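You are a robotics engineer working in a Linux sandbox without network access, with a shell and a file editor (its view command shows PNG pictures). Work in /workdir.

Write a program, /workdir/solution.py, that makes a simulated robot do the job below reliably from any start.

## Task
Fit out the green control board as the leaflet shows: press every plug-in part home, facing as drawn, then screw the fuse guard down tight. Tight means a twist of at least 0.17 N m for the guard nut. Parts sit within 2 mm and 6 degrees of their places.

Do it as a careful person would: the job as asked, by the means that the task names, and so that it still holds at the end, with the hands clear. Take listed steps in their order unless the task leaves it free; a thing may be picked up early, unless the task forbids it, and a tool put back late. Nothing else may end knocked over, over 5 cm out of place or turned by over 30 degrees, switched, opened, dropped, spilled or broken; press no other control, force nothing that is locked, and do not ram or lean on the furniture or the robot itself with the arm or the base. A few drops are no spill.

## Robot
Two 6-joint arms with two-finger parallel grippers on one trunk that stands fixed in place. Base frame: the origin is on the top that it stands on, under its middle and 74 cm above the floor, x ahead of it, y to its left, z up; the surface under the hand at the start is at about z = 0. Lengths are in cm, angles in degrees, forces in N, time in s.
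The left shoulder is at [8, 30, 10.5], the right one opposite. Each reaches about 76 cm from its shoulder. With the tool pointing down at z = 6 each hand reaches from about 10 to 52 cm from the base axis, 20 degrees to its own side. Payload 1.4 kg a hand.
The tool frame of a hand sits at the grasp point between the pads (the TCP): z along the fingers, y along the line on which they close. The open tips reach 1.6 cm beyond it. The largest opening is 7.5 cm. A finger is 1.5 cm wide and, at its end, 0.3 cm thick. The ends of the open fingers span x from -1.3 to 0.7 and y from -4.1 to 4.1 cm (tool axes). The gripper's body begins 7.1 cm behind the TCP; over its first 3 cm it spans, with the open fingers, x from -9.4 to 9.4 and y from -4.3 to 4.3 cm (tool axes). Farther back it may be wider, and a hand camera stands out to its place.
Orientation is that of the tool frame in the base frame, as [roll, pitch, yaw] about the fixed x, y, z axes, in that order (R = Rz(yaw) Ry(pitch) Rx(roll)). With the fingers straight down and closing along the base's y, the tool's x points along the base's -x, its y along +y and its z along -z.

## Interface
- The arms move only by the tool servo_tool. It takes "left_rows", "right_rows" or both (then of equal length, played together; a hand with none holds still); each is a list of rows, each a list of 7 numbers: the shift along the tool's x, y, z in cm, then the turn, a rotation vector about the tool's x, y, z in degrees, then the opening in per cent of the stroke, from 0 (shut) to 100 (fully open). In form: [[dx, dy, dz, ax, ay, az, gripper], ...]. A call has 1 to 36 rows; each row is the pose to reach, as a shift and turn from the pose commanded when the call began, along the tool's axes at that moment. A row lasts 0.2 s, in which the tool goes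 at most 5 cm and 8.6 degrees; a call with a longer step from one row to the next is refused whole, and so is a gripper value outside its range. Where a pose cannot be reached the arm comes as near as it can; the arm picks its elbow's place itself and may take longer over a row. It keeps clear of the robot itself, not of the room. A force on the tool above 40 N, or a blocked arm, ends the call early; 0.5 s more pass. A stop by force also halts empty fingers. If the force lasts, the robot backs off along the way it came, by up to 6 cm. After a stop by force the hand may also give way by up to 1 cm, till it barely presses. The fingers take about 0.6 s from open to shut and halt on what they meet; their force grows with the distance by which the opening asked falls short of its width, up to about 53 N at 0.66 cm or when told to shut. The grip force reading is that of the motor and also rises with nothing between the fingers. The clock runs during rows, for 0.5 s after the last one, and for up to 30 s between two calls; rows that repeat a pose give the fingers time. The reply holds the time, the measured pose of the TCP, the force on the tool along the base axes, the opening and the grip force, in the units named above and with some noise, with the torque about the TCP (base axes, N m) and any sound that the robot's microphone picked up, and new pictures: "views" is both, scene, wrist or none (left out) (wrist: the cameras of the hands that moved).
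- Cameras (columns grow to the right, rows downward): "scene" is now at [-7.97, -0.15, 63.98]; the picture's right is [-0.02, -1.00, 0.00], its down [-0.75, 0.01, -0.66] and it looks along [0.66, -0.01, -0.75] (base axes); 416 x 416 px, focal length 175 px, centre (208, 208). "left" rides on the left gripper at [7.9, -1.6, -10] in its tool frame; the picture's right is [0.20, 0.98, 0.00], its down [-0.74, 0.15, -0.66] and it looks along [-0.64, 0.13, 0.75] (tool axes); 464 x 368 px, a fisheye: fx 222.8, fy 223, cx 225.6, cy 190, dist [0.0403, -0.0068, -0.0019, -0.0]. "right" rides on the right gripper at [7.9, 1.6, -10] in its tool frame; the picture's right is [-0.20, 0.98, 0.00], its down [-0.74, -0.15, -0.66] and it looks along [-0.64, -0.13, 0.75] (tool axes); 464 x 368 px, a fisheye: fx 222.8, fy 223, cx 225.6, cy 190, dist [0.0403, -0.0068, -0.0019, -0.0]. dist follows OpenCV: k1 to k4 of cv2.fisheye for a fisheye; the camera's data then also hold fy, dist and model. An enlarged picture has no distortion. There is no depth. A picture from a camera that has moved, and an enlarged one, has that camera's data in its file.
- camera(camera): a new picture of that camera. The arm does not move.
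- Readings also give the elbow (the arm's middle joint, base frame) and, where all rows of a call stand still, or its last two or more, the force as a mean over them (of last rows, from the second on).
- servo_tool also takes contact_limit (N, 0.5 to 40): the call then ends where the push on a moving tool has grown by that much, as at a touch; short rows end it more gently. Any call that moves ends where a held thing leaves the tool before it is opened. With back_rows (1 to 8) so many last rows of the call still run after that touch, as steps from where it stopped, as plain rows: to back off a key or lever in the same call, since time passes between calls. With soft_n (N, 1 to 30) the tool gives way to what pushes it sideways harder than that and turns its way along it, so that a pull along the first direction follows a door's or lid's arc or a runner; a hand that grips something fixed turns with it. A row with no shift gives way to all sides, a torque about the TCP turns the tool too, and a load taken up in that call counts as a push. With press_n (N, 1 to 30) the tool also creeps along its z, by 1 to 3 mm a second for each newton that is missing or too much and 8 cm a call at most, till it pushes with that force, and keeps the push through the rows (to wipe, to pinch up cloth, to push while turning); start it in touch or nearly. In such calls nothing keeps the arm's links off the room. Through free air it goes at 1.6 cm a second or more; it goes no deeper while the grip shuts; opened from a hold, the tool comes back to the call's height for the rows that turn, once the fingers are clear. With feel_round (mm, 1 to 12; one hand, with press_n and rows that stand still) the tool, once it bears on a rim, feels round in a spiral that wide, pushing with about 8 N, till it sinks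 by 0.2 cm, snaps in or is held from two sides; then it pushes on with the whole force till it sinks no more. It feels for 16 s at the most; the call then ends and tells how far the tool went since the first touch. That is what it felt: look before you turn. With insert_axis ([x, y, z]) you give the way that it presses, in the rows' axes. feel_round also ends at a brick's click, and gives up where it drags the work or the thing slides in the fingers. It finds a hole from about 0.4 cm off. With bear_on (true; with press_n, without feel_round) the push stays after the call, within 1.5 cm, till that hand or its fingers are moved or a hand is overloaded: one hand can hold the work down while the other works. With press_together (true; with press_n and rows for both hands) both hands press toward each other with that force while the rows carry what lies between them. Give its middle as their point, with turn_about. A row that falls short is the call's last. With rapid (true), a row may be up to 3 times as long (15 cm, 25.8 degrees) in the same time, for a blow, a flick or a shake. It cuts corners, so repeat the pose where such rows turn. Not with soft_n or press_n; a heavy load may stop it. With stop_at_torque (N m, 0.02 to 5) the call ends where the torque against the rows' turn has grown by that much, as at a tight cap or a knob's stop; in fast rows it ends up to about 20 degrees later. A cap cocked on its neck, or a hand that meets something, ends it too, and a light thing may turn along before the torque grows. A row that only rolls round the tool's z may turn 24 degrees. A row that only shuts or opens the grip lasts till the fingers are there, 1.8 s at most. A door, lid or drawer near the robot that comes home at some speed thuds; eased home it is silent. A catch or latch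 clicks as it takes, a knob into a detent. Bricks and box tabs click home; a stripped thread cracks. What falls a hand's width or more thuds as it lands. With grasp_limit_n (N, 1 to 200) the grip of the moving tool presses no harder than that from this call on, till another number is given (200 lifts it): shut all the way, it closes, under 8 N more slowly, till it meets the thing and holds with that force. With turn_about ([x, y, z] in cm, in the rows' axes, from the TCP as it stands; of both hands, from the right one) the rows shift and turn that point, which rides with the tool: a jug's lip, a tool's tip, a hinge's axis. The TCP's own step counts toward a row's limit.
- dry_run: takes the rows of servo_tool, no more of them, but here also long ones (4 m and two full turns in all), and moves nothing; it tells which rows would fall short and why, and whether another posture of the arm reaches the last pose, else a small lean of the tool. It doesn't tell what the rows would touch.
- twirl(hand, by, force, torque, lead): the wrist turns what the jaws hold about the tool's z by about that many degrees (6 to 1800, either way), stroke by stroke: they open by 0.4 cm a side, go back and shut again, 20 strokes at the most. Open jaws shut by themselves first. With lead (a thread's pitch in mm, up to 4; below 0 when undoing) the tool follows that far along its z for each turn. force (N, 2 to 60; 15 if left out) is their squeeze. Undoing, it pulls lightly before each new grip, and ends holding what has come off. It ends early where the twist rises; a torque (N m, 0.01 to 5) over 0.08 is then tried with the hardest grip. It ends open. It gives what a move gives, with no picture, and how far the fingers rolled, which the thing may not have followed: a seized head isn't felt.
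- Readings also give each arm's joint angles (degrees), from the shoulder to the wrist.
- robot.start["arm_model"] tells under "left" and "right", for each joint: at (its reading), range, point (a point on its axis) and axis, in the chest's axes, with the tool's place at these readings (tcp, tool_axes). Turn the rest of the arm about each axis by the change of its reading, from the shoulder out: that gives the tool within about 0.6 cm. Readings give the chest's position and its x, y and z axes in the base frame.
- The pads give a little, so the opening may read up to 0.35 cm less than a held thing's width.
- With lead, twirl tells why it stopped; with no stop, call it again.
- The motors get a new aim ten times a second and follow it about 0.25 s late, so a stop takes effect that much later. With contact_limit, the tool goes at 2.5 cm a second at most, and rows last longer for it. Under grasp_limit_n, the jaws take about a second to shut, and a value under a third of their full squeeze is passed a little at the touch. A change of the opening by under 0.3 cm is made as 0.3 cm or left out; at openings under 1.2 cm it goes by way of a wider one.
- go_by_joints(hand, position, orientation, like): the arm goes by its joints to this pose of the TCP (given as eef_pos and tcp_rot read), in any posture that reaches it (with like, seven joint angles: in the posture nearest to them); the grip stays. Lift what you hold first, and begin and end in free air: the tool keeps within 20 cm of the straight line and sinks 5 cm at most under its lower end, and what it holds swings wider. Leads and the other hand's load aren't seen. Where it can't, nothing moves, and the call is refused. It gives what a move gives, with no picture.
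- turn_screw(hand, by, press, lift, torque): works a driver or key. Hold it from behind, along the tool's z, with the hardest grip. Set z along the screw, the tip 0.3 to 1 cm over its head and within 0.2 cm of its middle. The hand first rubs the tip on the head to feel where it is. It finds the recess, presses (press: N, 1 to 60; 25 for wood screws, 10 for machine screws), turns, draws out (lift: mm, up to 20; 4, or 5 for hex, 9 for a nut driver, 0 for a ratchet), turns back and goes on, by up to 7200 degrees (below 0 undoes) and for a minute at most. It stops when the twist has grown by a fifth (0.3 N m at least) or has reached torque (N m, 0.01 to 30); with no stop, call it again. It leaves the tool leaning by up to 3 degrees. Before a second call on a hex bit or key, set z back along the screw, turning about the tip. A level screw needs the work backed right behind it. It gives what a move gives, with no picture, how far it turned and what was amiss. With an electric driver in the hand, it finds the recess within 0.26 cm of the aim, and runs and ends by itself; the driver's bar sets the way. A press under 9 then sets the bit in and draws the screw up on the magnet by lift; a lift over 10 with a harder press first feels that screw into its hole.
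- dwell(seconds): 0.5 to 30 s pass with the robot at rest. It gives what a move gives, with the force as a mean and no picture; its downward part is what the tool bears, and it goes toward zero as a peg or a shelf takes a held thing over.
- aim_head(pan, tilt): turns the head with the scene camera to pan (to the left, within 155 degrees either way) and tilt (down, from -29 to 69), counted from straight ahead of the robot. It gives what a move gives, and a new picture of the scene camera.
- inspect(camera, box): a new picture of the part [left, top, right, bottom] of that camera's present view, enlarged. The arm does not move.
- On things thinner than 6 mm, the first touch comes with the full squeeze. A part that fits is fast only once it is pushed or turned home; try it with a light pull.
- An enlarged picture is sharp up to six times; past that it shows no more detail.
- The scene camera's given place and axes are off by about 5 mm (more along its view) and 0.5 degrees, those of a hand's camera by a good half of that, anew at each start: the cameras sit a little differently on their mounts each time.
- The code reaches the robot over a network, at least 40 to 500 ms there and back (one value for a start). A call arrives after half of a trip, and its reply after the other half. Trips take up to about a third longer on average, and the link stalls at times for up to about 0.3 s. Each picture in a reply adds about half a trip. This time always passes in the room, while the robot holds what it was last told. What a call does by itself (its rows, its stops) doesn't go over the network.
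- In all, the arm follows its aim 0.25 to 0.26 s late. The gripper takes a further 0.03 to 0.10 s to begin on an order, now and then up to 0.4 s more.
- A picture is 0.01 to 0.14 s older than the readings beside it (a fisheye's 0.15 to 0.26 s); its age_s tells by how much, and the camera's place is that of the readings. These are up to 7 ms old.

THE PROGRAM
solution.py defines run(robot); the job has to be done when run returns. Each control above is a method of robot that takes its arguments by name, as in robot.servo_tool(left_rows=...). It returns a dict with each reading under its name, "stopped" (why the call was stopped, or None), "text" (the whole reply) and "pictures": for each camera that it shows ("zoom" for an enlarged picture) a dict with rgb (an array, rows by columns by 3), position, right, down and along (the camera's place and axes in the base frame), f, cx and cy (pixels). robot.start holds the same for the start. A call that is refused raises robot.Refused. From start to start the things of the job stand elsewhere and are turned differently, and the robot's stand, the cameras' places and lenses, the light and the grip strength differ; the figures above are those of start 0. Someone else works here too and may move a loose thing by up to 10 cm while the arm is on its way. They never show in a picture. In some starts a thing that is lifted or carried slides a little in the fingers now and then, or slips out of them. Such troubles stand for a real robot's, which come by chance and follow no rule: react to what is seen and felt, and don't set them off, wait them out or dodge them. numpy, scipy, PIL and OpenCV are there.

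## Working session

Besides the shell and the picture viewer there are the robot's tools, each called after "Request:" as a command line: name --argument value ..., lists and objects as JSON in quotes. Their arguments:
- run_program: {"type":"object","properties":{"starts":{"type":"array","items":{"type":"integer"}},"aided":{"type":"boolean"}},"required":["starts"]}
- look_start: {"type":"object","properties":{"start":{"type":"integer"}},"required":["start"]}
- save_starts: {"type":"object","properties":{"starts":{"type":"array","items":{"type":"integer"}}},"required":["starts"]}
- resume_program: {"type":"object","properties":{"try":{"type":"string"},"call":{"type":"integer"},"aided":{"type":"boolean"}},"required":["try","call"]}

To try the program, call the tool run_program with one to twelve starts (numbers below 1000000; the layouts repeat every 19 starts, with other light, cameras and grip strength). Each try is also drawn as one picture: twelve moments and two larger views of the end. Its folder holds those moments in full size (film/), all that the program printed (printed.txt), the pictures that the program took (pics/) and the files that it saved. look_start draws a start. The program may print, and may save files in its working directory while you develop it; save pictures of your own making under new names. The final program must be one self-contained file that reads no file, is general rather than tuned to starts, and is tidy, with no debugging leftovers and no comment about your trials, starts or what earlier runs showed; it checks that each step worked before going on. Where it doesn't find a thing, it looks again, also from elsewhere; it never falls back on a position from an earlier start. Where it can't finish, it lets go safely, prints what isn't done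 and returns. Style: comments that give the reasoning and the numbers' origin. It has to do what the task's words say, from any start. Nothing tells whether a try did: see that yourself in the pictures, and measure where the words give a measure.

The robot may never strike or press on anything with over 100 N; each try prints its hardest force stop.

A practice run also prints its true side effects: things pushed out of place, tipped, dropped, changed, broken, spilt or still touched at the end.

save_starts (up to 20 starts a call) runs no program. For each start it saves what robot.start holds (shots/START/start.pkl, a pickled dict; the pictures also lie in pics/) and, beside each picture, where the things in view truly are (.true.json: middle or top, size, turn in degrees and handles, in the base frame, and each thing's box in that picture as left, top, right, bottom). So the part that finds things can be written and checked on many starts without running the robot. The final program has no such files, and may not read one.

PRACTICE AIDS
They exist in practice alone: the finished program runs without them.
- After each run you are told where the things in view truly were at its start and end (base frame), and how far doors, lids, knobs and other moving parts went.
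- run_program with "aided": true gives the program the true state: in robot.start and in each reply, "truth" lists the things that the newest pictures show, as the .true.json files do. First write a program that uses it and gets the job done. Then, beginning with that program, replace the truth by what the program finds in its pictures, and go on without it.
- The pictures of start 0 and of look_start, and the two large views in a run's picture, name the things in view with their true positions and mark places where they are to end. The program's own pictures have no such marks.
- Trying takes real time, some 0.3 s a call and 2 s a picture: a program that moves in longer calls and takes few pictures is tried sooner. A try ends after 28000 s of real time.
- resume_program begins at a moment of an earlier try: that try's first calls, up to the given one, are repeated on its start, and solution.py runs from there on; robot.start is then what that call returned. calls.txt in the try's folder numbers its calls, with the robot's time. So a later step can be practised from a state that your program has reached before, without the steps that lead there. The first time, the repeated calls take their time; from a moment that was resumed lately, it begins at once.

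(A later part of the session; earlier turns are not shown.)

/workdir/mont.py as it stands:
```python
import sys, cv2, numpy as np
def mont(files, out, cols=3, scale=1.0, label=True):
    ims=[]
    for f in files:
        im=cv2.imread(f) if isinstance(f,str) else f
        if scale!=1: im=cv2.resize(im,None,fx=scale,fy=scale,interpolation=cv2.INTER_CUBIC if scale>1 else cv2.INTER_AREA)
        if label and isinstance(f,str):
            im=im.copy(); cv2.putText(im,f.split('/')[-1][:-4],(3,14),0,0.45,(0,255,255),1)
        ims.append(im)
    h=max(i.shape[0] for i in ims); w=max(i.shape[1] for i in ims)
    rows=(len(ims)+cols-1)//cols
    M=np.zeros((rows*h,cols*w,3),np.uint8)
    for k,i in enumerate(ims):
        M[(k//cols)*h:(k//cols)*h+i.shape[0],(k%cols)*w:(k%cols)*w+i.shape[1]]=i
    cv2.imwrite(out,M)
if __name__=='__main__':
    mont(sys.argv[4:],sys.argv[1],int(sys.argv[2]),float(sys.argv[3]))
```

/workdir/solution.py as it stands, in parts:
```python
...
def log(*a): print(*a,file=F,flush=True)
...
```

View /workdir/tmp/a.png

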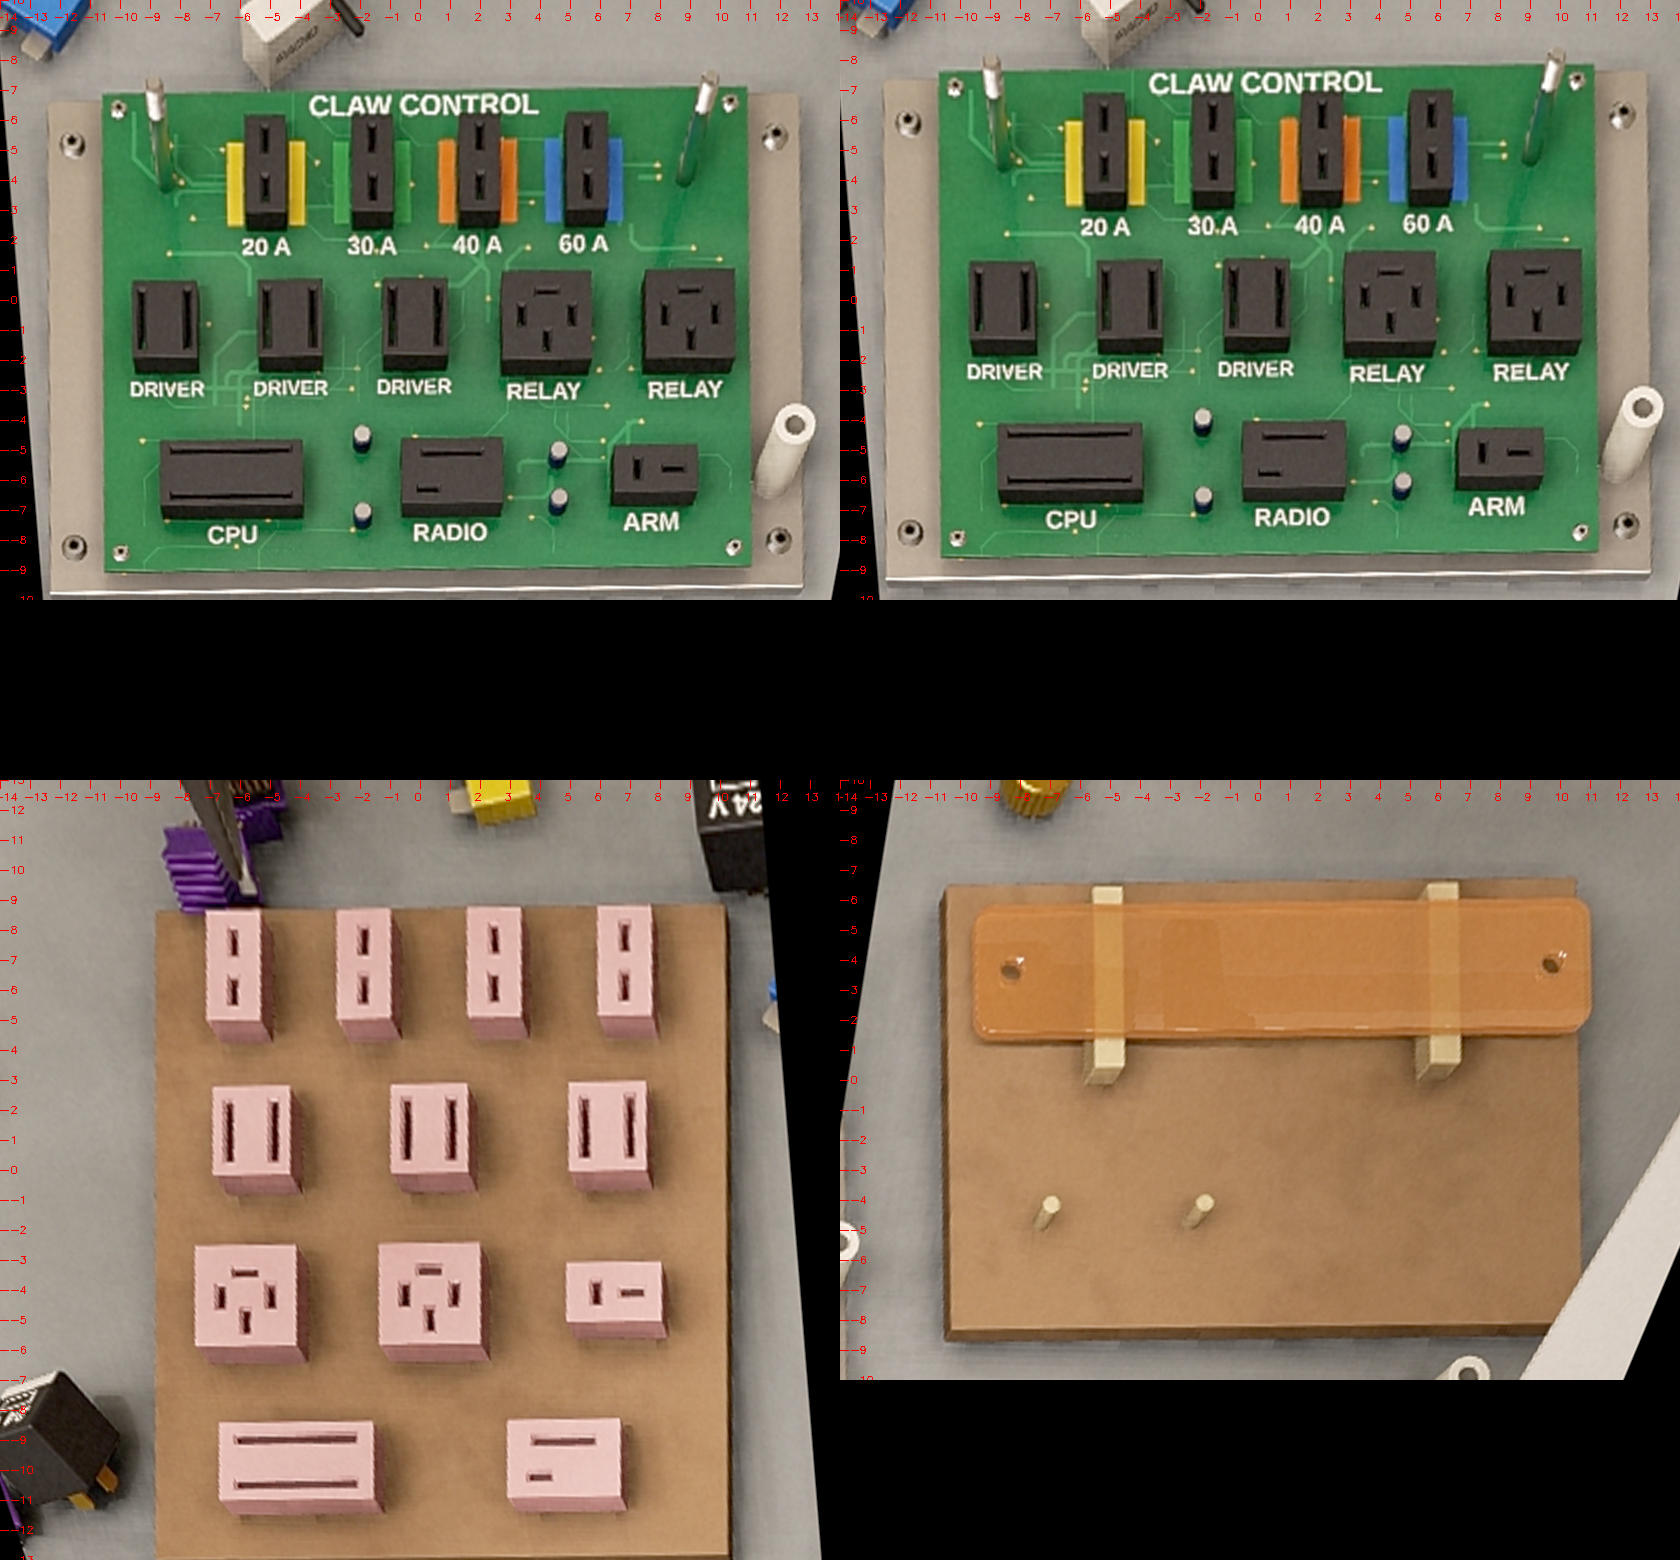

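```bash
mkdir -p /workdir/src; cd /workdir; cat > src/a_geometry.py <<'EOF'
import cv2
import numpy as np
from scipy.spatial import ConvexHull
from scipy.spatial.transform import Rotation

cv2.setNumThreads(1)


# ----------------------------------------------------------------------------------------------
# Poses: 4 x 4 matrices, lengths in cm, angles in degrees
# ----------------------------------------------------------------------------------------------

X, Y, Z = np.eye(3)


def pose(rotation=None, place=(0, 0, 0)):
    out = np.eye(4)
    if rotation is not None:
        out[:3, :3] = rotation
    out[:3, 3] = place
    return out


def shift(x=0.0, y=0.0, z=0.0):
    return pose(None, (x, y, z))


def spin(vector):
    """The rotation matrix of a rotation vector in degrees."""
    return cv2.Rodrigues(np.radians(np.asarray(vector, float)))[0]


def turn(vector):
    return pose(spin(vector))


def spin_of(matrix):
    """The rotation vector, in degrees, of a rotation matrix or a pose."""
    return Rotation.from_matrix(matrix[:3, :3]).as_rotvec(degrees=True)


def inverse(frame):
    back = frame[:3, :3].T
    return pose(back, -back @ frame[:3, 3])


def carry(frame, points):
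    return np.asarray(points, float) @ frame[:3, :3].T + frame[:3, 3]


def norm(vectors):
    return np.linalg.norm(vectors, axis=-1)


def unit(vectors):
    vectors = np.asarray(vectors, float)
    return vectors / (norm(vectors)[..., None] + 1e-12)


def angle(a, b):
    return float(np.degrees(np.arccos(np.clip(unit(a) @ unit(b), -1, 1))))


def gap(a, b):
    """Distance and angle between two poses."""
    return norm(a[:3, 3] - b[:3, 3]), norm(spin_of(a[:3, :3].T @ b[:3, :3]))


def swing(a, b):
    """The shortest rotation that takes direction a to direction b."""
    axis = np.cross(a, b)
    if norm(axis) < 1e-9:
        axis = np.cross(a, X if abs(unit(a)[0]) < 0.9 else Y)
    return spin(unit(axis) * angle(a, b))


def turned_about(frame, rotation, point):
    """The pose after a rotation, in the outer axes, about a point."""
    return pose(rotation, point - rotation @ point) @ frame


# ----------------------------------------------------------------------------------------------
# Shapes: every thing is a union of convex solids, which serves both for pictures and for contact
# ----------------------------------------------------------------------------------------------

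class Solid:
    """The convex hull of some corners, made of one stuff; its edges may be rounded."""

    def __init__(self, corners, stuff, radius=0.0):
        self.corners, self.stuff, self.radius = np.array(corners, float), stuff, radius
        equations = ConvexHull(self.corners).equations
        self.planes = equations[np.unique(equations.round(5) + 0.0, axis=0, return_index=True)[1]]
        on = np.abs(self.corners @ self.planes[:, :3].T + self.planes[:, 3]) < 1e-4
        faces = np.argwhere(np.triu(on.T.astype(int) @ on, 1) == 2)
        self.edges = np.array([[*np.flatnonzero(on[:, a] & on[:, b]), a, b] for a, b in faces])


def box(stuff, size, z, at=(0, 0), radius=0.0):
    """A box of this size in x and y, between two heights."""
    return Solid([(at[0] + i * size[0] / 2, at[1] + j * size[1] / 2, k)
                  for i in (-1, 1) for j in (-1, 1) for k in z], stuff, radius)


def rod(stuff, diameter, z, at=(0, 0), sides=16):
    """An upright cylinder, as a prism of the same mean width."""
    r = diameter * np.pi / (2 * sides * np.sin(np.pi / sides))
    return Solid([(at[0] + r * np.cos(a), at[1] + r * np.sin(a), k)
                  for a in np.arange(sides) * 2 * np.pi / sides for k in z], stuff)


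class Shape:
    def __init__(self, solids):
        self.solids = solids
        faces = np.cumsum([0] + [len(s.planes) for s in solids])
        corners = np.cumsum([0] + [len(s.corners) for s in solids])
        self.first = faces[:-1]
        self.planes = np.vstack([s.planes for s in solids])
        self.corners = np.vstack([s.corners for s in solids])
        self.stuff = np.repeat([STUFF_INDEX[s.stuff] for s in solids], np.diff(faces))
        self.radius = np.repeat([s.radius for s in solids], np.diff(faces))
        self.edges = np.vstack([s.edges + [c, c, f, f] for s, c, f in zip(solids, corners, faces)])
        self.low, self.high = self.corners.min(0), self.corners.max(0)
        self.middle = (self.low + self.high) / 2
        self.reach = norm(self.corners - self.middle).max()

    def cast(self, origin, rays):
        """Distance along each ray to the first face that it meets, and that face (-1: none)."""
        distance, face = np.full(len(rays), np.inf), np.full(len(rays), -1)
        rays = rays.astype(np.float32)
        to_middle = self.middle - origin
        near = np.flatnonzero(to_middle @ to_middle - (rays @ to_middle) ** 2 < self.reach ** 2)
        if not len(near):
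            return distance, face
        slope = self.planes[:, :3].astype(np.float32) @ rays[near].T
        slope[np.abs(slope) < 1e-7] = 1e-7
        cross = (-(self.planes[:, :3] @ origin + self.planes[:, 3])).astype(np.float32)[:, None] / slope
        enter, leave = np.where(slope < 0, cross, -np.inf), np.where(slope > 0, cross, np.inf)
        for first, solid in zip(self.first, self.solids):
            rows = slice(first, first + len(solid.planes))
            t = enter[rows].max(0)
            hit = np.flatnonzero((t > 0) & (t <= leave[rows].min(0)) & (t < distance[near]))
            if len(hit):
                distance[near[hit]] = t[hit]
                face[near[hit]] = first + enter[rows][:, hit].argmax(0)
        return distance, face

    def clearance(self, points):
        """How far each point lies outside (below 0: inside). Near corners it errs on the safe side."""
        heights = self.planes[:, :3].astype(np.float32) @ points.T.astype(np.float32)
        heights += self.planes[:, 3:].astype(np.float32)
        return np.min([heights[f:f + len(s.planes)].max(0) for f, s in zip(self.first, self.solids)], 0)

    def skin(self, spacing):
        """Points along the edges and over the faces, about this far apart."""
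        points = []
        for solid in self.solids:
            for a, b in solid.corners[solid.edges[:, :2]]:
                points.append(np.linspace(a, b, int(norm(b - a) / spacing) + 2))
            for plane in solid.planes:
                rim = solid.corners[np.abs(solid.corners @ plane[:3] + plane[3]) < 1e-4]
                axes = swing(Z, plane[:3])[:, :2]
                flat = (rim - rim[0]) @ axes
                grid = np.meshgrid(*[np.arange(a + spacing, b, spacing) for a, b in zip(flat.min(0), flat.max(0))])
                grid = rim[0] + np.stack(grid, -1).reshape(-1, 2) @ axes.T
                points.append(grid[(grid @ solid.planes[:, :3].T + solid.planes[:, 3]).max(1) < 1e-4])
        points = np.vstack(points)
        points = points[self.clearance(points) > -0.02]
        return points[np.unique(np.round(points / (0.6 * spacing)), axis=0, return_index=True)[1]]
EOF
cat > src/b_colours.py <<'EOF'
# ----------------------------------------------------------------------------------------------
# Colours
# ----------------------------------------------------------------------------------------------

STUFFS = {
    #          hue, its spread, saturation from, to, brightness from, to
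    "mat":    (0, None, 0.0, 0.10, 0.50, 1.45),
    "black":  (0, None, 0.0, 0.20, 0.05, 0.50),
    "white":  (0, None, 0.0, 0.20, 0.85, 2.00),
    "steel":  (0, None, 0.0, 0.18, 0.35, 2.10),
    "pcb":    (145, 8, 0.45, 0.95, 0.30, 1.10),
    "green":  (128, 8, 0.55, 0.95, 0.60, 1.50),
    "yellow": (52, 4, 0.75, 1.00, 0.90, 2.00),
    "orange": (26, 5, 0.78, 1.00, 0.90, 2.10),
    "blue":   (214, 5, 0.60, 0.95, 0.55, 1.80),
    "red":    (2, 5, 0.65, 0.95, 0.80, 2.00),
    "purple": (272, 8, 0.50, 0.90, 0.25, 1.20),
    "brass":  (42, 6, 0.55, 0.95, 0.35, 1.70),
    "wood":   (30, 4, 0.35, 0.62, 0.55, 1.50),
    "pink":   (350, 10, 0.12, 0.40, 0.70, 1.90),
    "amber":  (30, 4, 0.55, 0.80, 0.90, 1.80),
}
STUFF_INDEX = {name: i for i, name in enumerate(STUFFS)}


def tint(rgb):
    """Hue, saturation and brightness of colours that are scaled so that the mat is (1, 1, 1)."""
    high, low = rgb.max(-1), rgb.min(-1)
    hue = cv2.cvtColor(rgb.reshape(-1, 1, 3), cv2.COLOR_RGB2HSV)[..., 0].reshape(high.shape)
    return hue, (high - low) / (high + 0.06), high + 0.02


def likeness(tints, stuff):
    """Log likelihood of the colours, for one stuff or for an array of stuffs."""
    hue, saturation, brightness = tints
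    mean, spread, pale, rich, dark, bright = np.moveaxis(STUFF_TABLE[stuff], -1, 0)
    grain = 0.025 / brightness
    off = (hue - mean + 180) % 360 - 180
    miss = off ** 2 / (spread ** 2 + (50 * grain / (saturation + 0.02)) ** 2)
    miss += (saturation - np.clip(saturation, pale, rich)) ** 2 / (0.035 ** 2 + grain ** 2)
    miss += (np.log(brightness / np.clip(brightness, dark, bright)) / 0.13) ** 2
    return -0.5 * miss


STUFF_TABLE = np.array([[1e4 if v is None else v for v in row] for row in STUFFS.values()], np.float32)
EOF
cat > src/d_vision.py <<'EOF'
# ----------------------------------------------------------------------------------------------
# Fitting shapes to pictures
# ----------------------------------------------------------------------------------------------

class View:
    """An enlarged (pinhole) picture, the pose of its camera and the colour of the mat in it."""

    def __init__(self, picture, camera, grey):
        self.camera, self.f = camera, picture["f"]
        self.centre = np.array([picture["cx"], picture["cy"]]) - 0.5
        self.rgb = cv2.GaussianBlur(picture["rgb"].astype(np.float32), (0, 0), 0.7) / np.float32(grey)
        self.size = len(self.rgb)
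        # The root evens out the contrast of edges between dark and between bright things.
        self.tone = np.sqrt(self.rgb + 0.03)

    @property
    def eye(self):
        return self.camera[:3, 3]

    def project(self, points):
        local = (points - self.eye) @ self.camera[:3, :3]
        return self.f * local[..., :2] / np.maximum(local[..., 2:], 0.5) + self.centre

    def rays(self, pixels):
        flat = (np.asarray(pixels, float) - self.centre) / self.f
        return unit(np.concatenate([flat, np.ones_like(flat[..., :1])], -1)) @ self.camera[:3, :3].T

    def inside(self, pixels, margin=0):
        return ((pixels >= margin) & (pixels <= self.size - 1 - margin)).all(-1)

    def scale(self, point):
        """Pixels per cm at a point."""
        return self.f / max((point - self.eye) @ self.camera[:3, 2], 1.0)

    def cast(self, pixels, things):
        """For each pixel: distance, thing, face and stuff of what it shows (-1 for none)."""
        rays = self.rays(pixels)
        distance = np.full(len(rays), np.inf)
        which, face, stuff = np.full((3, len(rays)), -1)
        for i, (shape, frame) in enumerate(things):
            d, f = shape.cast(carry(inverse(frame), self.eye), rays @ frame[:3, :3])
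            nearer = d < distance
            distance[nearer], which[nearer], face[nearer] = d[nearer], i, f[nearer]
            stuff[nearer] = shape.stuff[f[nearer]]
        return distance, which, face, stuff


def sample(image, pixels):
    """The image at these points, between its pixels."""
    pixels = pixels.astype(np.float32)
    flat = pixels.reshape(len(pixels), -1, 2)
    out = cv2.remap(image, flat[..., 0], flat[..., 1], cv2.INTER_LINEAR, borderMode=cv2.BORDER_REPLICATE)
    return out.reshape(pixels.shape[:-1] + image.shape[2:])


class Outline:
    """Points on those edges of a shape that a view shows, with the stuff to either side."""

    def __init__(self, view, shape, frame, others=(), spacing=7.0):
        self.view = view
        eye = carry(inverse(frame), view.eye)
        front = shape.planes[:, :3] @ eye + shape.planes[:, 3] > 0
        edges = shape.edges[front[shape.edges[:, 2:]].any(1)]
        normals = shape.planes[edges[:, 2:], :3]
        rim = ~front[edges[:, 2:]].all(1)
        # The facets of a cylinder meet at a small angle and show only as its outline.
        keep = rim | ((normals[:, 0] * normals[:, 1]).sum(1) < 0.8)
        edges, normals, rim = edges[keep], normals[keep], rim[keep]
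        ends = view.project(carry(frame, shape.corners[edges[:, :2]]))
        count = np.minimum(norm(ends[:, 1] - ends[:, 0]) / spacing + 0.6, 150).astype(int)
        which = np.repeat(np.arange(len(edges)), count)
        along = (np.arange(len(which)) - np.repeat(np.cumsum(count) - count, count) + 0.5) / count[which]
        edges, normals, rim = edges[which], normals[which], rim[which]
        start, run = shape.corners[edges[:, 0]], shape.corners[edges[:, 1]] - shape.corners[edges[:, 0]]
        points, radius = start + along[:, None] * run, shape.radius[edges[:, 2]]
        pixels = view.project(carry(frame, points))
        keep = view.inside(pixels, 4) & (np.minimum(along, 1 - along) * norm(run) >= radius)
        keep &= (carry(frame, points) - view.eye) @ view.camera[:3, 2] > 2
        edges, normals, rim, points, radius, pixels, run, along = (
            a[keep] for a in (edges, normals, rim, points, radius, pixels, run, along))
        tangent = unit(view.project(carry(frame, points + 0.01 * unit(run))) - pixels)
        across = tangent[:, ::-1] * [1, -1]
        # What lies a little to each side tells whether the edge shows, and between which stuffs.
        sides = np.concatenate([pixels - 1.3 * across, pixels + 1.3 * across])
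        distance, thing, face, stuff = (a.reshape(2, -1) for a in view.cast(sides, [(shape, frame), *others]))
        own = (thing == 0) & ((face == edges[:, 2]) | (face == edges[:, 3]))
        own |= (thing == 0) & (np.abs(distance - norm(points - eye)) < 0.12)
        hidden = (distance < norm(points - eye) - 0.4) & ~own
        alike = (thing == 0).all(0) & (stuff[0] == stuff[1])
        flush = alike & ((shape.planes[face[0], :3] * shape.planes[face[1], :3]).sum(1) > 0.8)
        keep = own.any(0) & ~hidden.any(0) & ~flush
        # A rounded edge shows inside the sharp one: where the ray grazes it, or halfway round.
        outward = normals.sum(1)
        graze = unit(np.cross(run, points - eye))
        graze *= np.sign((graze * outward).sum(1))[:, None]
        self.inset = (radius[:, None] * (np.where(rim[:, None], graze, unit(outward)) - outward))[keep]
        self.points, self.across, self.stuff = points[keep] + self.inset, across[keep], stuff[:, keep]
        self.edges, self.along, self.run = edges[keep], along[keep], unit(run[keep])
        self.weight = np.where(stuff[0] == stuff[1], np.where(radius > 0, 0.1, 0.4), 1.0)[keep]

    def seek(self, frame, reach):
        """Search across each edge, this many pixels to either side, for the likeliest step in colour."""
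        view = self.view
        pixels = view.project(carry(frame, self.points))
        steps = np.arange(-int(reach) - 4, int(reach) + 5)
        line = pixels[:, None] + steps[:, None] * self.across[:, None]
        aside = 1.5 * self.across[:, None, ::-1] * [1, -1]
        tone = (sample(view.tone, line - aside) + sample(view.tone, line) + sample(view.tone, line + aside)) / 3
        step = norm(tone[:, 2:] - tone[:, :-2])
        left, step, right = step[:, 2:-4], step[:, 3:-3], step[:, 4:-2]
        tints = tint(np.maximum(tone ** 2 - 0.03, 0))
        fit = 0
        for side, (near, far) in enumerate([(slice(1, -7), slice(7, -1)), (slice(7, -1), slice(1, -7))]):
            known = self.stuff[side] >= 0
            like = np.maximum(likeness(tints, self.stuff[side][:, None]), -3)
            # Where nothing is known behind an outline, the stuff should at least end there.
            ends = (self.stuff[1 - side] < 0)[:, None] * -0.4 * (like[:, far] + 3)
            fit = fit + known[:, None] * (like[:, near] + ends)
        steps = steps[4:-4]
        score = np.log(np.minimum(step, 0.25) + 0.01) + fit - 1.5 * (steps / reach) ** 2
        score[(step < left) | (step < right) | (step < 0.014) | ~view.inside(line[:, 4:-4], 2)] = -np.inf
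        best = np.arange(len(score)), score.argmax(1)
        bend = left[best] - 2 * step[best] + right[best]
        offset = steps[best[1]] + np.clip(0.5 * (left[best] - right[best]) / np.minimum(bend, -1e-6), -0.5, 0.5)
        self.found = pixels + offset[:, None] * self.across
        self.trust = np.isfinite(score[best]) * np.minimum(step[best] / 0.05, 1) * np.exp(0.6 * fit[best])

    def misses(self, frame):
        return ((self.found - self.view.project(carry(frame, self.points))) * self.across).sum(1)

    def slopes(self, frame, pivot):
        """How each point moves across its edge for a shift (cm) and a turn (degrees) about the pivot."""
        view, points = self.view, carry(frame, self.points)
        local = (points - view.eye) @ view.camera[:3, :3]
        deep = -(self.across * local[:, :2]).sum(1) / local[:, 2]
        pull = np.column_stack([self.across, deep]) * (view.f / local[:, 2:]) @ view.camera[:3, :3].T
        return np.hstack([pull, np.radians(np.cross(points - pivot, pull))])


class Fit:
    """The pose of a shape that best explains the edges in some views.

    The guess also acts as a prior, with these spreads (cm, degrees) along the given axes.
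    support is the share of the shape's edges that the views bear out.
    """

    def __init__(self, views, shape, guess, others=(), reaches=(14, 8, 4, 2.5), spread=(1, 1, 1, 15, 15, 15),
                 axes=None, pivot=None, spacing=7.0, prior=None):
        frame, prior = guess, guess if prior is None else prior
        pivot = shape.middle if pivot is None else pivot
        whiten = np.kron(np.eye(2), (np.eye(3) if axes is None else axes).T) / np.array(spread, float)[:, None]
        normal = whiten.T @ whiten
        self.shape, self.support, self.count, self.outlines = shape, 0.0, 0, []
        for reach in reaches:
            outlines = [o for o in (Outline(v, shape, frame, others, spacing) for v in views) if len(o.points)]
            if not outlines:
                break
            for outline in outlines:
                outline.seek(frame, reach)
            weight = np.concatenate([o.weight for o in outlines])
            trust = np.concatenate([o.trust for o in outlines])
            for width in (0.6 * reach, 0.4 * reach, 0.28 * reach):
                point = carry(frame, pivot)
                miss = np.concatenate([o.misses(frame) for o in outlines])
                slopes = np.vstack([o.slopes(frame, point) for o in outlines])
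                # Neighbours on an edge err alike, so each counts as if it were good to 1.5 pixels only.
                w = weight * trust / (1 + (miss / width) ** 2) ** 2 / max(1.5, 0.4 * width) ** 2
                drift = np.r_[point - carry(prior, pivot), spin_of(frame[:3, :3] @ prior[:3, :3].T)]
                normal = slopes.T * w @ slopes + whiten.T @ whiten
                step = np.linalg.solve(normal, slopes.T @ (w * miss) - whiten.T @ whiten @ drift)
                frame = shift(*step[:3]) @ turned_about(frame, spin(step[3:]), point)
            miss = np.concatenate([o.misses(frame) for o in outlines])
            borne = weight * np.minimum(2 * trust, 1) * np.exp(-(miss / 2.0) ** 2)
            self.support, self.count, self.outlines = borne.sum() / weight.sum(), borne.sum(), outlines
        self.frame, self.covariance = frame, np.linalg.inv(normal)
EOF
cat > dev/eng.py <<'EOF'
import glob,os,sys,pickle,json,time
os.environ['OMP_NUM_THREADS']='1'; os.environ['OPENBLAS_NUM_THREADS']='1'
for _f in sorted(glob.glob('/workdir/src/*.py')): exec(compile(open(_f).read(),_f,'exec'),globals())
sys.path.insert(0,'/workdir')
from mont import mont
np.set_printoptions(precision=3,suppress=True,linewidth=170)
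def campose(p):
    u,_,v=np.linalg.svd(np.array([p['right'],p['down'],p['along']],float).T); return pose(u@v,p['position'])
def toolpose(r,h): return pose(Rotation.from_euler('xyz',r[h+'_tcp_rot'],degrees=True).as_matrix(),r[h+'_eef_pos'])
def draw(view,shape,frame,others=(),fit=None,s=1,gamma=0.75):
    im=np.clip(view.rgb*0.5,0,1)**gamma*255; im=cv2.resize(im[:,:,::-1].astype('uint8'),None,fx=s,fy=s,interpolation=cv2.INTER_CUBIC)
    if shape is None: return im
    o=Outline(view,shape,frame,others,5)
    if len(o.points):
        o.seek(frame,3); m=o.misses(frame)
        for u,t,e in zip(view.project(carry(frame,o.points)),o.trust,m):
            c=(0,255,0) if t>.3 and abs(e)<1.2 else (0,255,255) if t>.3 else (0,0,255)
            cv2.circle(im,tuple((((u+.5)*s-.5)*16).astype(int)),14,c,-1,cv2.LINE_AA,4)
    return im
def devgrey(rgb):
    a=rgb.reshape(-1,3).astype(float); v=a.mean(1); s=(a.max(1)-a.min(1))/(a.max(1)+1)
    m=(v>75)&(v<190)&(s<0.22)
    return np.median(a[m],0)
EOF
cat > dev/models0.py <<'EOF'
from eng import *
PB=dict(pw=22,ph=16.2,pz=1.4,lw=25.6,lh=17,lz=.6,sz=2.4,fy=4.7,f0=-5.4,f1=-1.8,f2=1.8,f3=5.4,fw=1.4,fh=3.3,mw=2.6,mh=2.8,my=4.7,
 dy=-0.2,d0=-8.8,d1=-4.6,d2=-.4,dw=2.2,dh=2.6,r0=4.05,r1=8.9,ry=-.2,rw=3.05,cy=-5.2,cx=-6.6,cw=4.8,ch=2.2,ax=.85,aw=3.4,ah=2.2,gx=7.7,gw=2.8,gh=1.6,
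 sx=8.75,sy=4.7,sd=.6,st=6.0,sm=5.0,k0=-2.2,k1=4.45,k2=-4.1,k3=-6.7,k4=-4.8,k5=-6.4,kd=.6,kz=2.1,bx=10.4,by=7.5,bd=.6,bz=1.55)
def board(p):
    g=lambda k:p[k]; z=(p['pz'],p['sz'])
    S=[box('steel',(p['lw'],p['lh']),(0,p['lz']),radius=.1),box('pcb',(p['pw'],p['ph']),(p['pz']-.16,p['pz']))]
    for k,c in zip(('f0','f1','f2','f3'),('yellow','green','orange','blue')):
        S+=[box('black',(p['fw'],p['fh']),z,(p[k],p['fy'])),box(c,(p['mw'],p['mh']),(p['pz'],p['pz']+.01),(p[k],p['my']))]
    S+=[box('black',(p['dw'],p['dh']),z,(p[k],p['dy'])) for k in('d0','d1','d2')]
    S+=[box('black',(p['rw'],p['rw']),z,(p[k],p['ry'])) for k in('r0','r1')]
    S+=[box('black',(p[w],p[h]),z,(p[x],p['cy'])) for x,w,h in(('cx','cw','ch'),('ax','aw','ah'),('gx','gw','gh'))]
    for s in(-1,1): S+=[rod('steel',p['sd'],(p['sm'],p['st']),(s*p['sx'],p['sy']),12)]
    for x,y in(('k0','k2'),('k0','k3'),('k1','k4'),('k1','k5')): S+=[rod('steel',p['kd'],(p['kz']-.03,p['kz']),(p[x],p[y]),12)]
    return Shape(S)
PF=dict(x0=.6,x1=-.35,zt=1.6,t0=.3,xa=.65,xb=-1.9,zm=-.9,t1=.6,g1=.08,xc=.7,xd=-5.5,zb=-6.5,t2=2.2,g2=.3)
def fingers(p,w):
    S=[]
    for s in(-1,1):
        ring=lambda xa,xb,z,g,t:[(x,s*(w/2+y),z) for x in(xa,xb) for y in(g,t)]
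        a=ring(p['x0'],p['x1'],p['zt'],0,p['t0']); b=ring(p['xa'],p['xb'],p['zm'],p['g1'],p['t1']); c=ring(p['xc'],p['xd'],p['zb'],p['g2'],p['t2'])
        S+=[Solid(a+b,'black'),Solid(b+c,'black')]
    return Shape(S)
def coarse(view,shape,frame,others=(),span=70,rolls=(-6,-3,0,3,6),scales=(1,)):
    k=8; n=view.size//k
    small=cv2.resize(view.rgb,(n,n),interpolation=cv2.INTER_AREA); t=tint(small)
    L=np.array([np.maximum(likeness(t,i),-3) for i in range(len(STUFFS))]); L=L-np.log(np.exp(L).mean(0))
    g=(np.stack(np.meshgrid(np.arange(-6,n+6,1.5),np.arange(-6,n+6,1.5)),-1).reshape(-1,2)+.5)*k-.5
    d,w,f,st=view.cast(g,[(shape,frame)]); m=w==0; g=g[m]; st=st[m]; P=view.eye+view.rays(g)*d[m,None]
    if len(others):
        gg=(np.stack(np.meshgrid(np.arange(n),np.arange(n)),-1).reshape(-1,2)+.5)*k-.5
        L[:,(view.cast(gg,others)[1]>=0).reshape(n,n)]=0
    L=np.pad(L,((0,0),(40,40),(40,40))); r=int(span/k); sh=np.stack(np.meshgrid(np.arange(-r,r+1),np.arange(-r,r+1)),-1).reshape(-1,2)
    c=P.mean(0); ax=unit(c-view.eye); best=(-1e9,)
    for ro in rolls:
        for sc in scales:
            D=shift(*(ax*(sc-1)*norm(c-view.eye)))@turned_about(np.eye(4),spin(ax*ro),c)
            u=np.clip(np.round((view.project(carry(D,P))+.5)/k-.5).astype(int)+40,r,n+79-r)
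            s=L[st[:,None],u[:,1,None]+sh[:,1],u[:,0,None]+sh[:,0]].sum(0)
            if s.max()>best[0]: best=(s.max(),D,sh[s.argmax()])
    _,D,s=best; R=swing(ax,view.rays(view.project(c)+s*k))
    return turned_about(D@frame,R,view.eye)
EOF
cat > dev/t1.py <<'EOF'
from models0 import *
B=board(PB); ims=[]; T0=pose(spin(-90*Z),[30.3,-3.7,0])
st=pickle.load(open('/workdir/shots/0/start.pkl','rb')); out=[]
for f in sorted(glob.glob('/workdir/runs/005_start0/p*.pkl')):
    p=pickle.load(open(f,'rb'))
    if p['box'] is None: continue
    h=p['cam']; C=inv_=inverse(toolpose(st,h))@campose(st['pictures'][h])
    v=View(p,campose(p),devgrey(st['pictures'][h]['rgb'])); oth=[(fingers(PF,7.5),v.camera@inverse(C))]
    t=time.time(); T=coarse(v,B,T0,oth,span=int(v.f*.1),scales=(.95,1,1.05)); t1=time.time()
    F=Fit([v],B,T,oth,reaches=(25,16,10,6,3),spacing=10,pivot=carry(inverse(T),v.eye+v.rays([232,232])*18))
    print(f[-8:],h,round(v.f),'%.2f %.0f'%(F.support,F.count),F.frame[:3,3],spin_of(F.frame),'%.2f %.2f'%(t1-t,time.time()-t1))
    ims.append(draw(v,B,F.frame,oth)); out.append((v,oth,F.frame,h,p['read']))
pickle.dump(out,open('/workdir/tmp/boardviews.pkl','wb'))
mont(ims[::4],'/workdir/tmp/a.png',4)
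EOF
cd dev; python3 t1.py
```

```text
p001.pkl left 312 0.51 197 [31.788 -5.072  0.673] [  1.223  -3.251 -92.792] 0.01 0.04
p002.pkl left 1140 0.41 114 [31.608 -4.927  0.666] [  1.069  -3.785 -91.873] 0.16 0.03
p003.pkl left 927 0.44 111 [31.656 -5.28   0.603] [  2.26   -5.941 -92.505] 0.15 0.03
p004.pkl left 636 0.53 102 [31.75  -5.08   0.966] [  3.359  -6.375 -92.449] 0.04 0.03
p005.pkl left 1200 0.44 155 [31.888 -5.462  0.3  ] [  0.917  -4.259 -92.892] 0.18 0.04
p006.pkl left 985 0.33 127 [32.036 -5.219  0.525] [  2.256  -5.384 -91.304] 0.15 0.04
p007.pkl left 696 0.46 148 [31.771 -4.942  0.513] [  2.685  -0.595 -92.649] 0.06 0.04
p008.pkl left 268 0.51 206 [31.597 -5.355  0.552] [  1.57   -4.734 -92.859] 0.01 0.04
p009.pkl left 609 0.55 157 [31.723 -5.383  0.85 ] [  5.455  -8.956 -92.513] 0.03 0.03
p010.pkl left 707 0.64 183 [31.716 -5.316  0.861] [  5.396  -8.854 -92.537] 0.07 0.04
p011.pkl left 677 0.56 119 [31.891 -4.978  0.018] [  4.885  -4.378 -92.175] 0.05 0.03
p012.pkl left 934 0.37 94 [31.801 -5.402  0.348] [  0.846  -4.274 -93.034] 0.09 0.04
p013.pkl left 1026 0.31 135 [31.745 -5.385  0.404] [  1.08   -3.948 -92.737] 0.14 0.05
p014.pkl left 1020 0.46 94 [31.663 -5.362  0.443] [  1.084  -3.603 -92.958] 0.12 0.03
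p015.pkl left 183 0.61 193 [31.396 -5.249  0.68 ] [  0.63   -3.277 -92.939] 0.01 0.03
p017.pkl right 680 0.60 149 [31.219 -3.394  0.559] [  1.173  -0.376 -92.135] 0.04 0.03
p018.pkl right 673 0.52 158 [31.235 -3.465  0.565] [  3.038   0.554 -92.169] 0.07 0.03
p019.pkl right 545 0.56 137 [31.217 -3.63   0.594] [  1.483   0.542 -92.171] 0.03 0.03
p020.pkl right 1064 0.52 178 [31.422 -3.628 -0.273] [ -0.946   0.627 -92.508] 0.15 0.04
p021.pkl right 1045 0.44 203 [31.444 -3.55  -0.04 ] [  2.417   0.356 -91.968] 0.16 0.04
p022.pkl right 923 0.60 210 [31.252 -3.544  0.148] [ -0.164   2.11  -92.389] 0.09 0.04
p023.pkl right 703 0.54 176 [31.263 -3.504  0.457] [  0.381  -0.214 -92.016] 0.05 0.03
p024.pkl right 829 0.63 188 [31.223 -2.893 -0.97 ] [  3.194   4.044 -92.074] 0.07 0.03
p025.pkl right 804 0.38 126 [31.429 -3.447 -0.196] [ -1.656   1.025 -92.781] 0.07 0.04
p026.pkl right 1025 0.32 139 [31.823 -3.477 -0.443] [  4.8    -6.17  -93.388] 0.15 0.04
p027.pkl right 1163 0.47 149 [31.303 -3.458  0.023] [ -0.166   2.055 -92.303] 0.18 0.04
p028.pkl right 732 0.40 111 [31.169 -3.194 -0.457] [ -2.765   6.198 -91.413] 0.07 0.03
p029.pkl right 988 0.34 82 [31.097 -3.465  0.15 ] [  0.026   1.557 -93.049] 0.09 0.03
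p030.pkl right 811 0.30 127 [31.247 -3.509  0.203] [ -1.68    1.985 -92.04 ] 0.09 0.05
p031.pkl right 1061 0.41 132 [31.263 -3.354 -0.03 ] [ -0.575   2.911 -91.967] 0.17 0.04
p032.pkl right 310 0.44 178 [31.72  -3.741  0.34 ] [ -1.25    1.728 -92.893] 0.01 0.04
p033.pkl right 634 0.41 99 [31.688 -3.622  0.545] [  0.615   0.248 -92.323] 0.04 0.03
p034.pkl right 920 0.32 82 [31.636 -3.465  0.025] [  0.614   1.984 -93.978] 0.12 0.03
p035.pkl right 1128 0.34 86 [31.491 -2.146 -1.28 ] [  2.494   4.116 -94.005] 0.12 0.03
p036.pkl right 705 0.27 93 [31.651 -3.787 -0.409] [ -4.966  -1.762 -92.442] 0.05 0.04
p037.pkl right 989 0.38 155 [31.776 -4.047  0.574] [ -1.15    0.167 -93.24 ] 0.17 0.05
p038.pkl right 1204 0.46 157 [31.586 -4.587  1.104] [ -1.822   0.816 -92.641] 0.18 0.04
p039.pkl right 281 0.50 204 [31.302 -3.69   0.106] [  1.161   0.868 -92.075] 0.01 0.04
p040.pkl right 740 0.51 141 [31.593 -3.941  0.07 ] [  4.561  -3.33  -92.205] 0.06 0.04
p041.pkl right 752 0.52 176 [31.576 -3.733  0.11 ] [  4.25   -3.235 -92.326] 0.09 0.04
p042.pkl right 636 0.48 129 [31.557 -3.529 -0.027] [  4.759  -0.808 -91.876] 0.04 0.03
p043.pkl right 1078 0.44 107 [31.544 -3.761 -0.227] [  0.062   2.153 -92.198] 0.13 0.03
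p044.pkl right 1061 0.33 143 [31.386 -3.703 -0.035] [  0.028   2.591 -91.987] 0.15 0.05
p045.pkl right 953 0.52 139 [31.295 -3.687  0.031] [ -0.159   2.451 -92.366] 0.09 0.03
```

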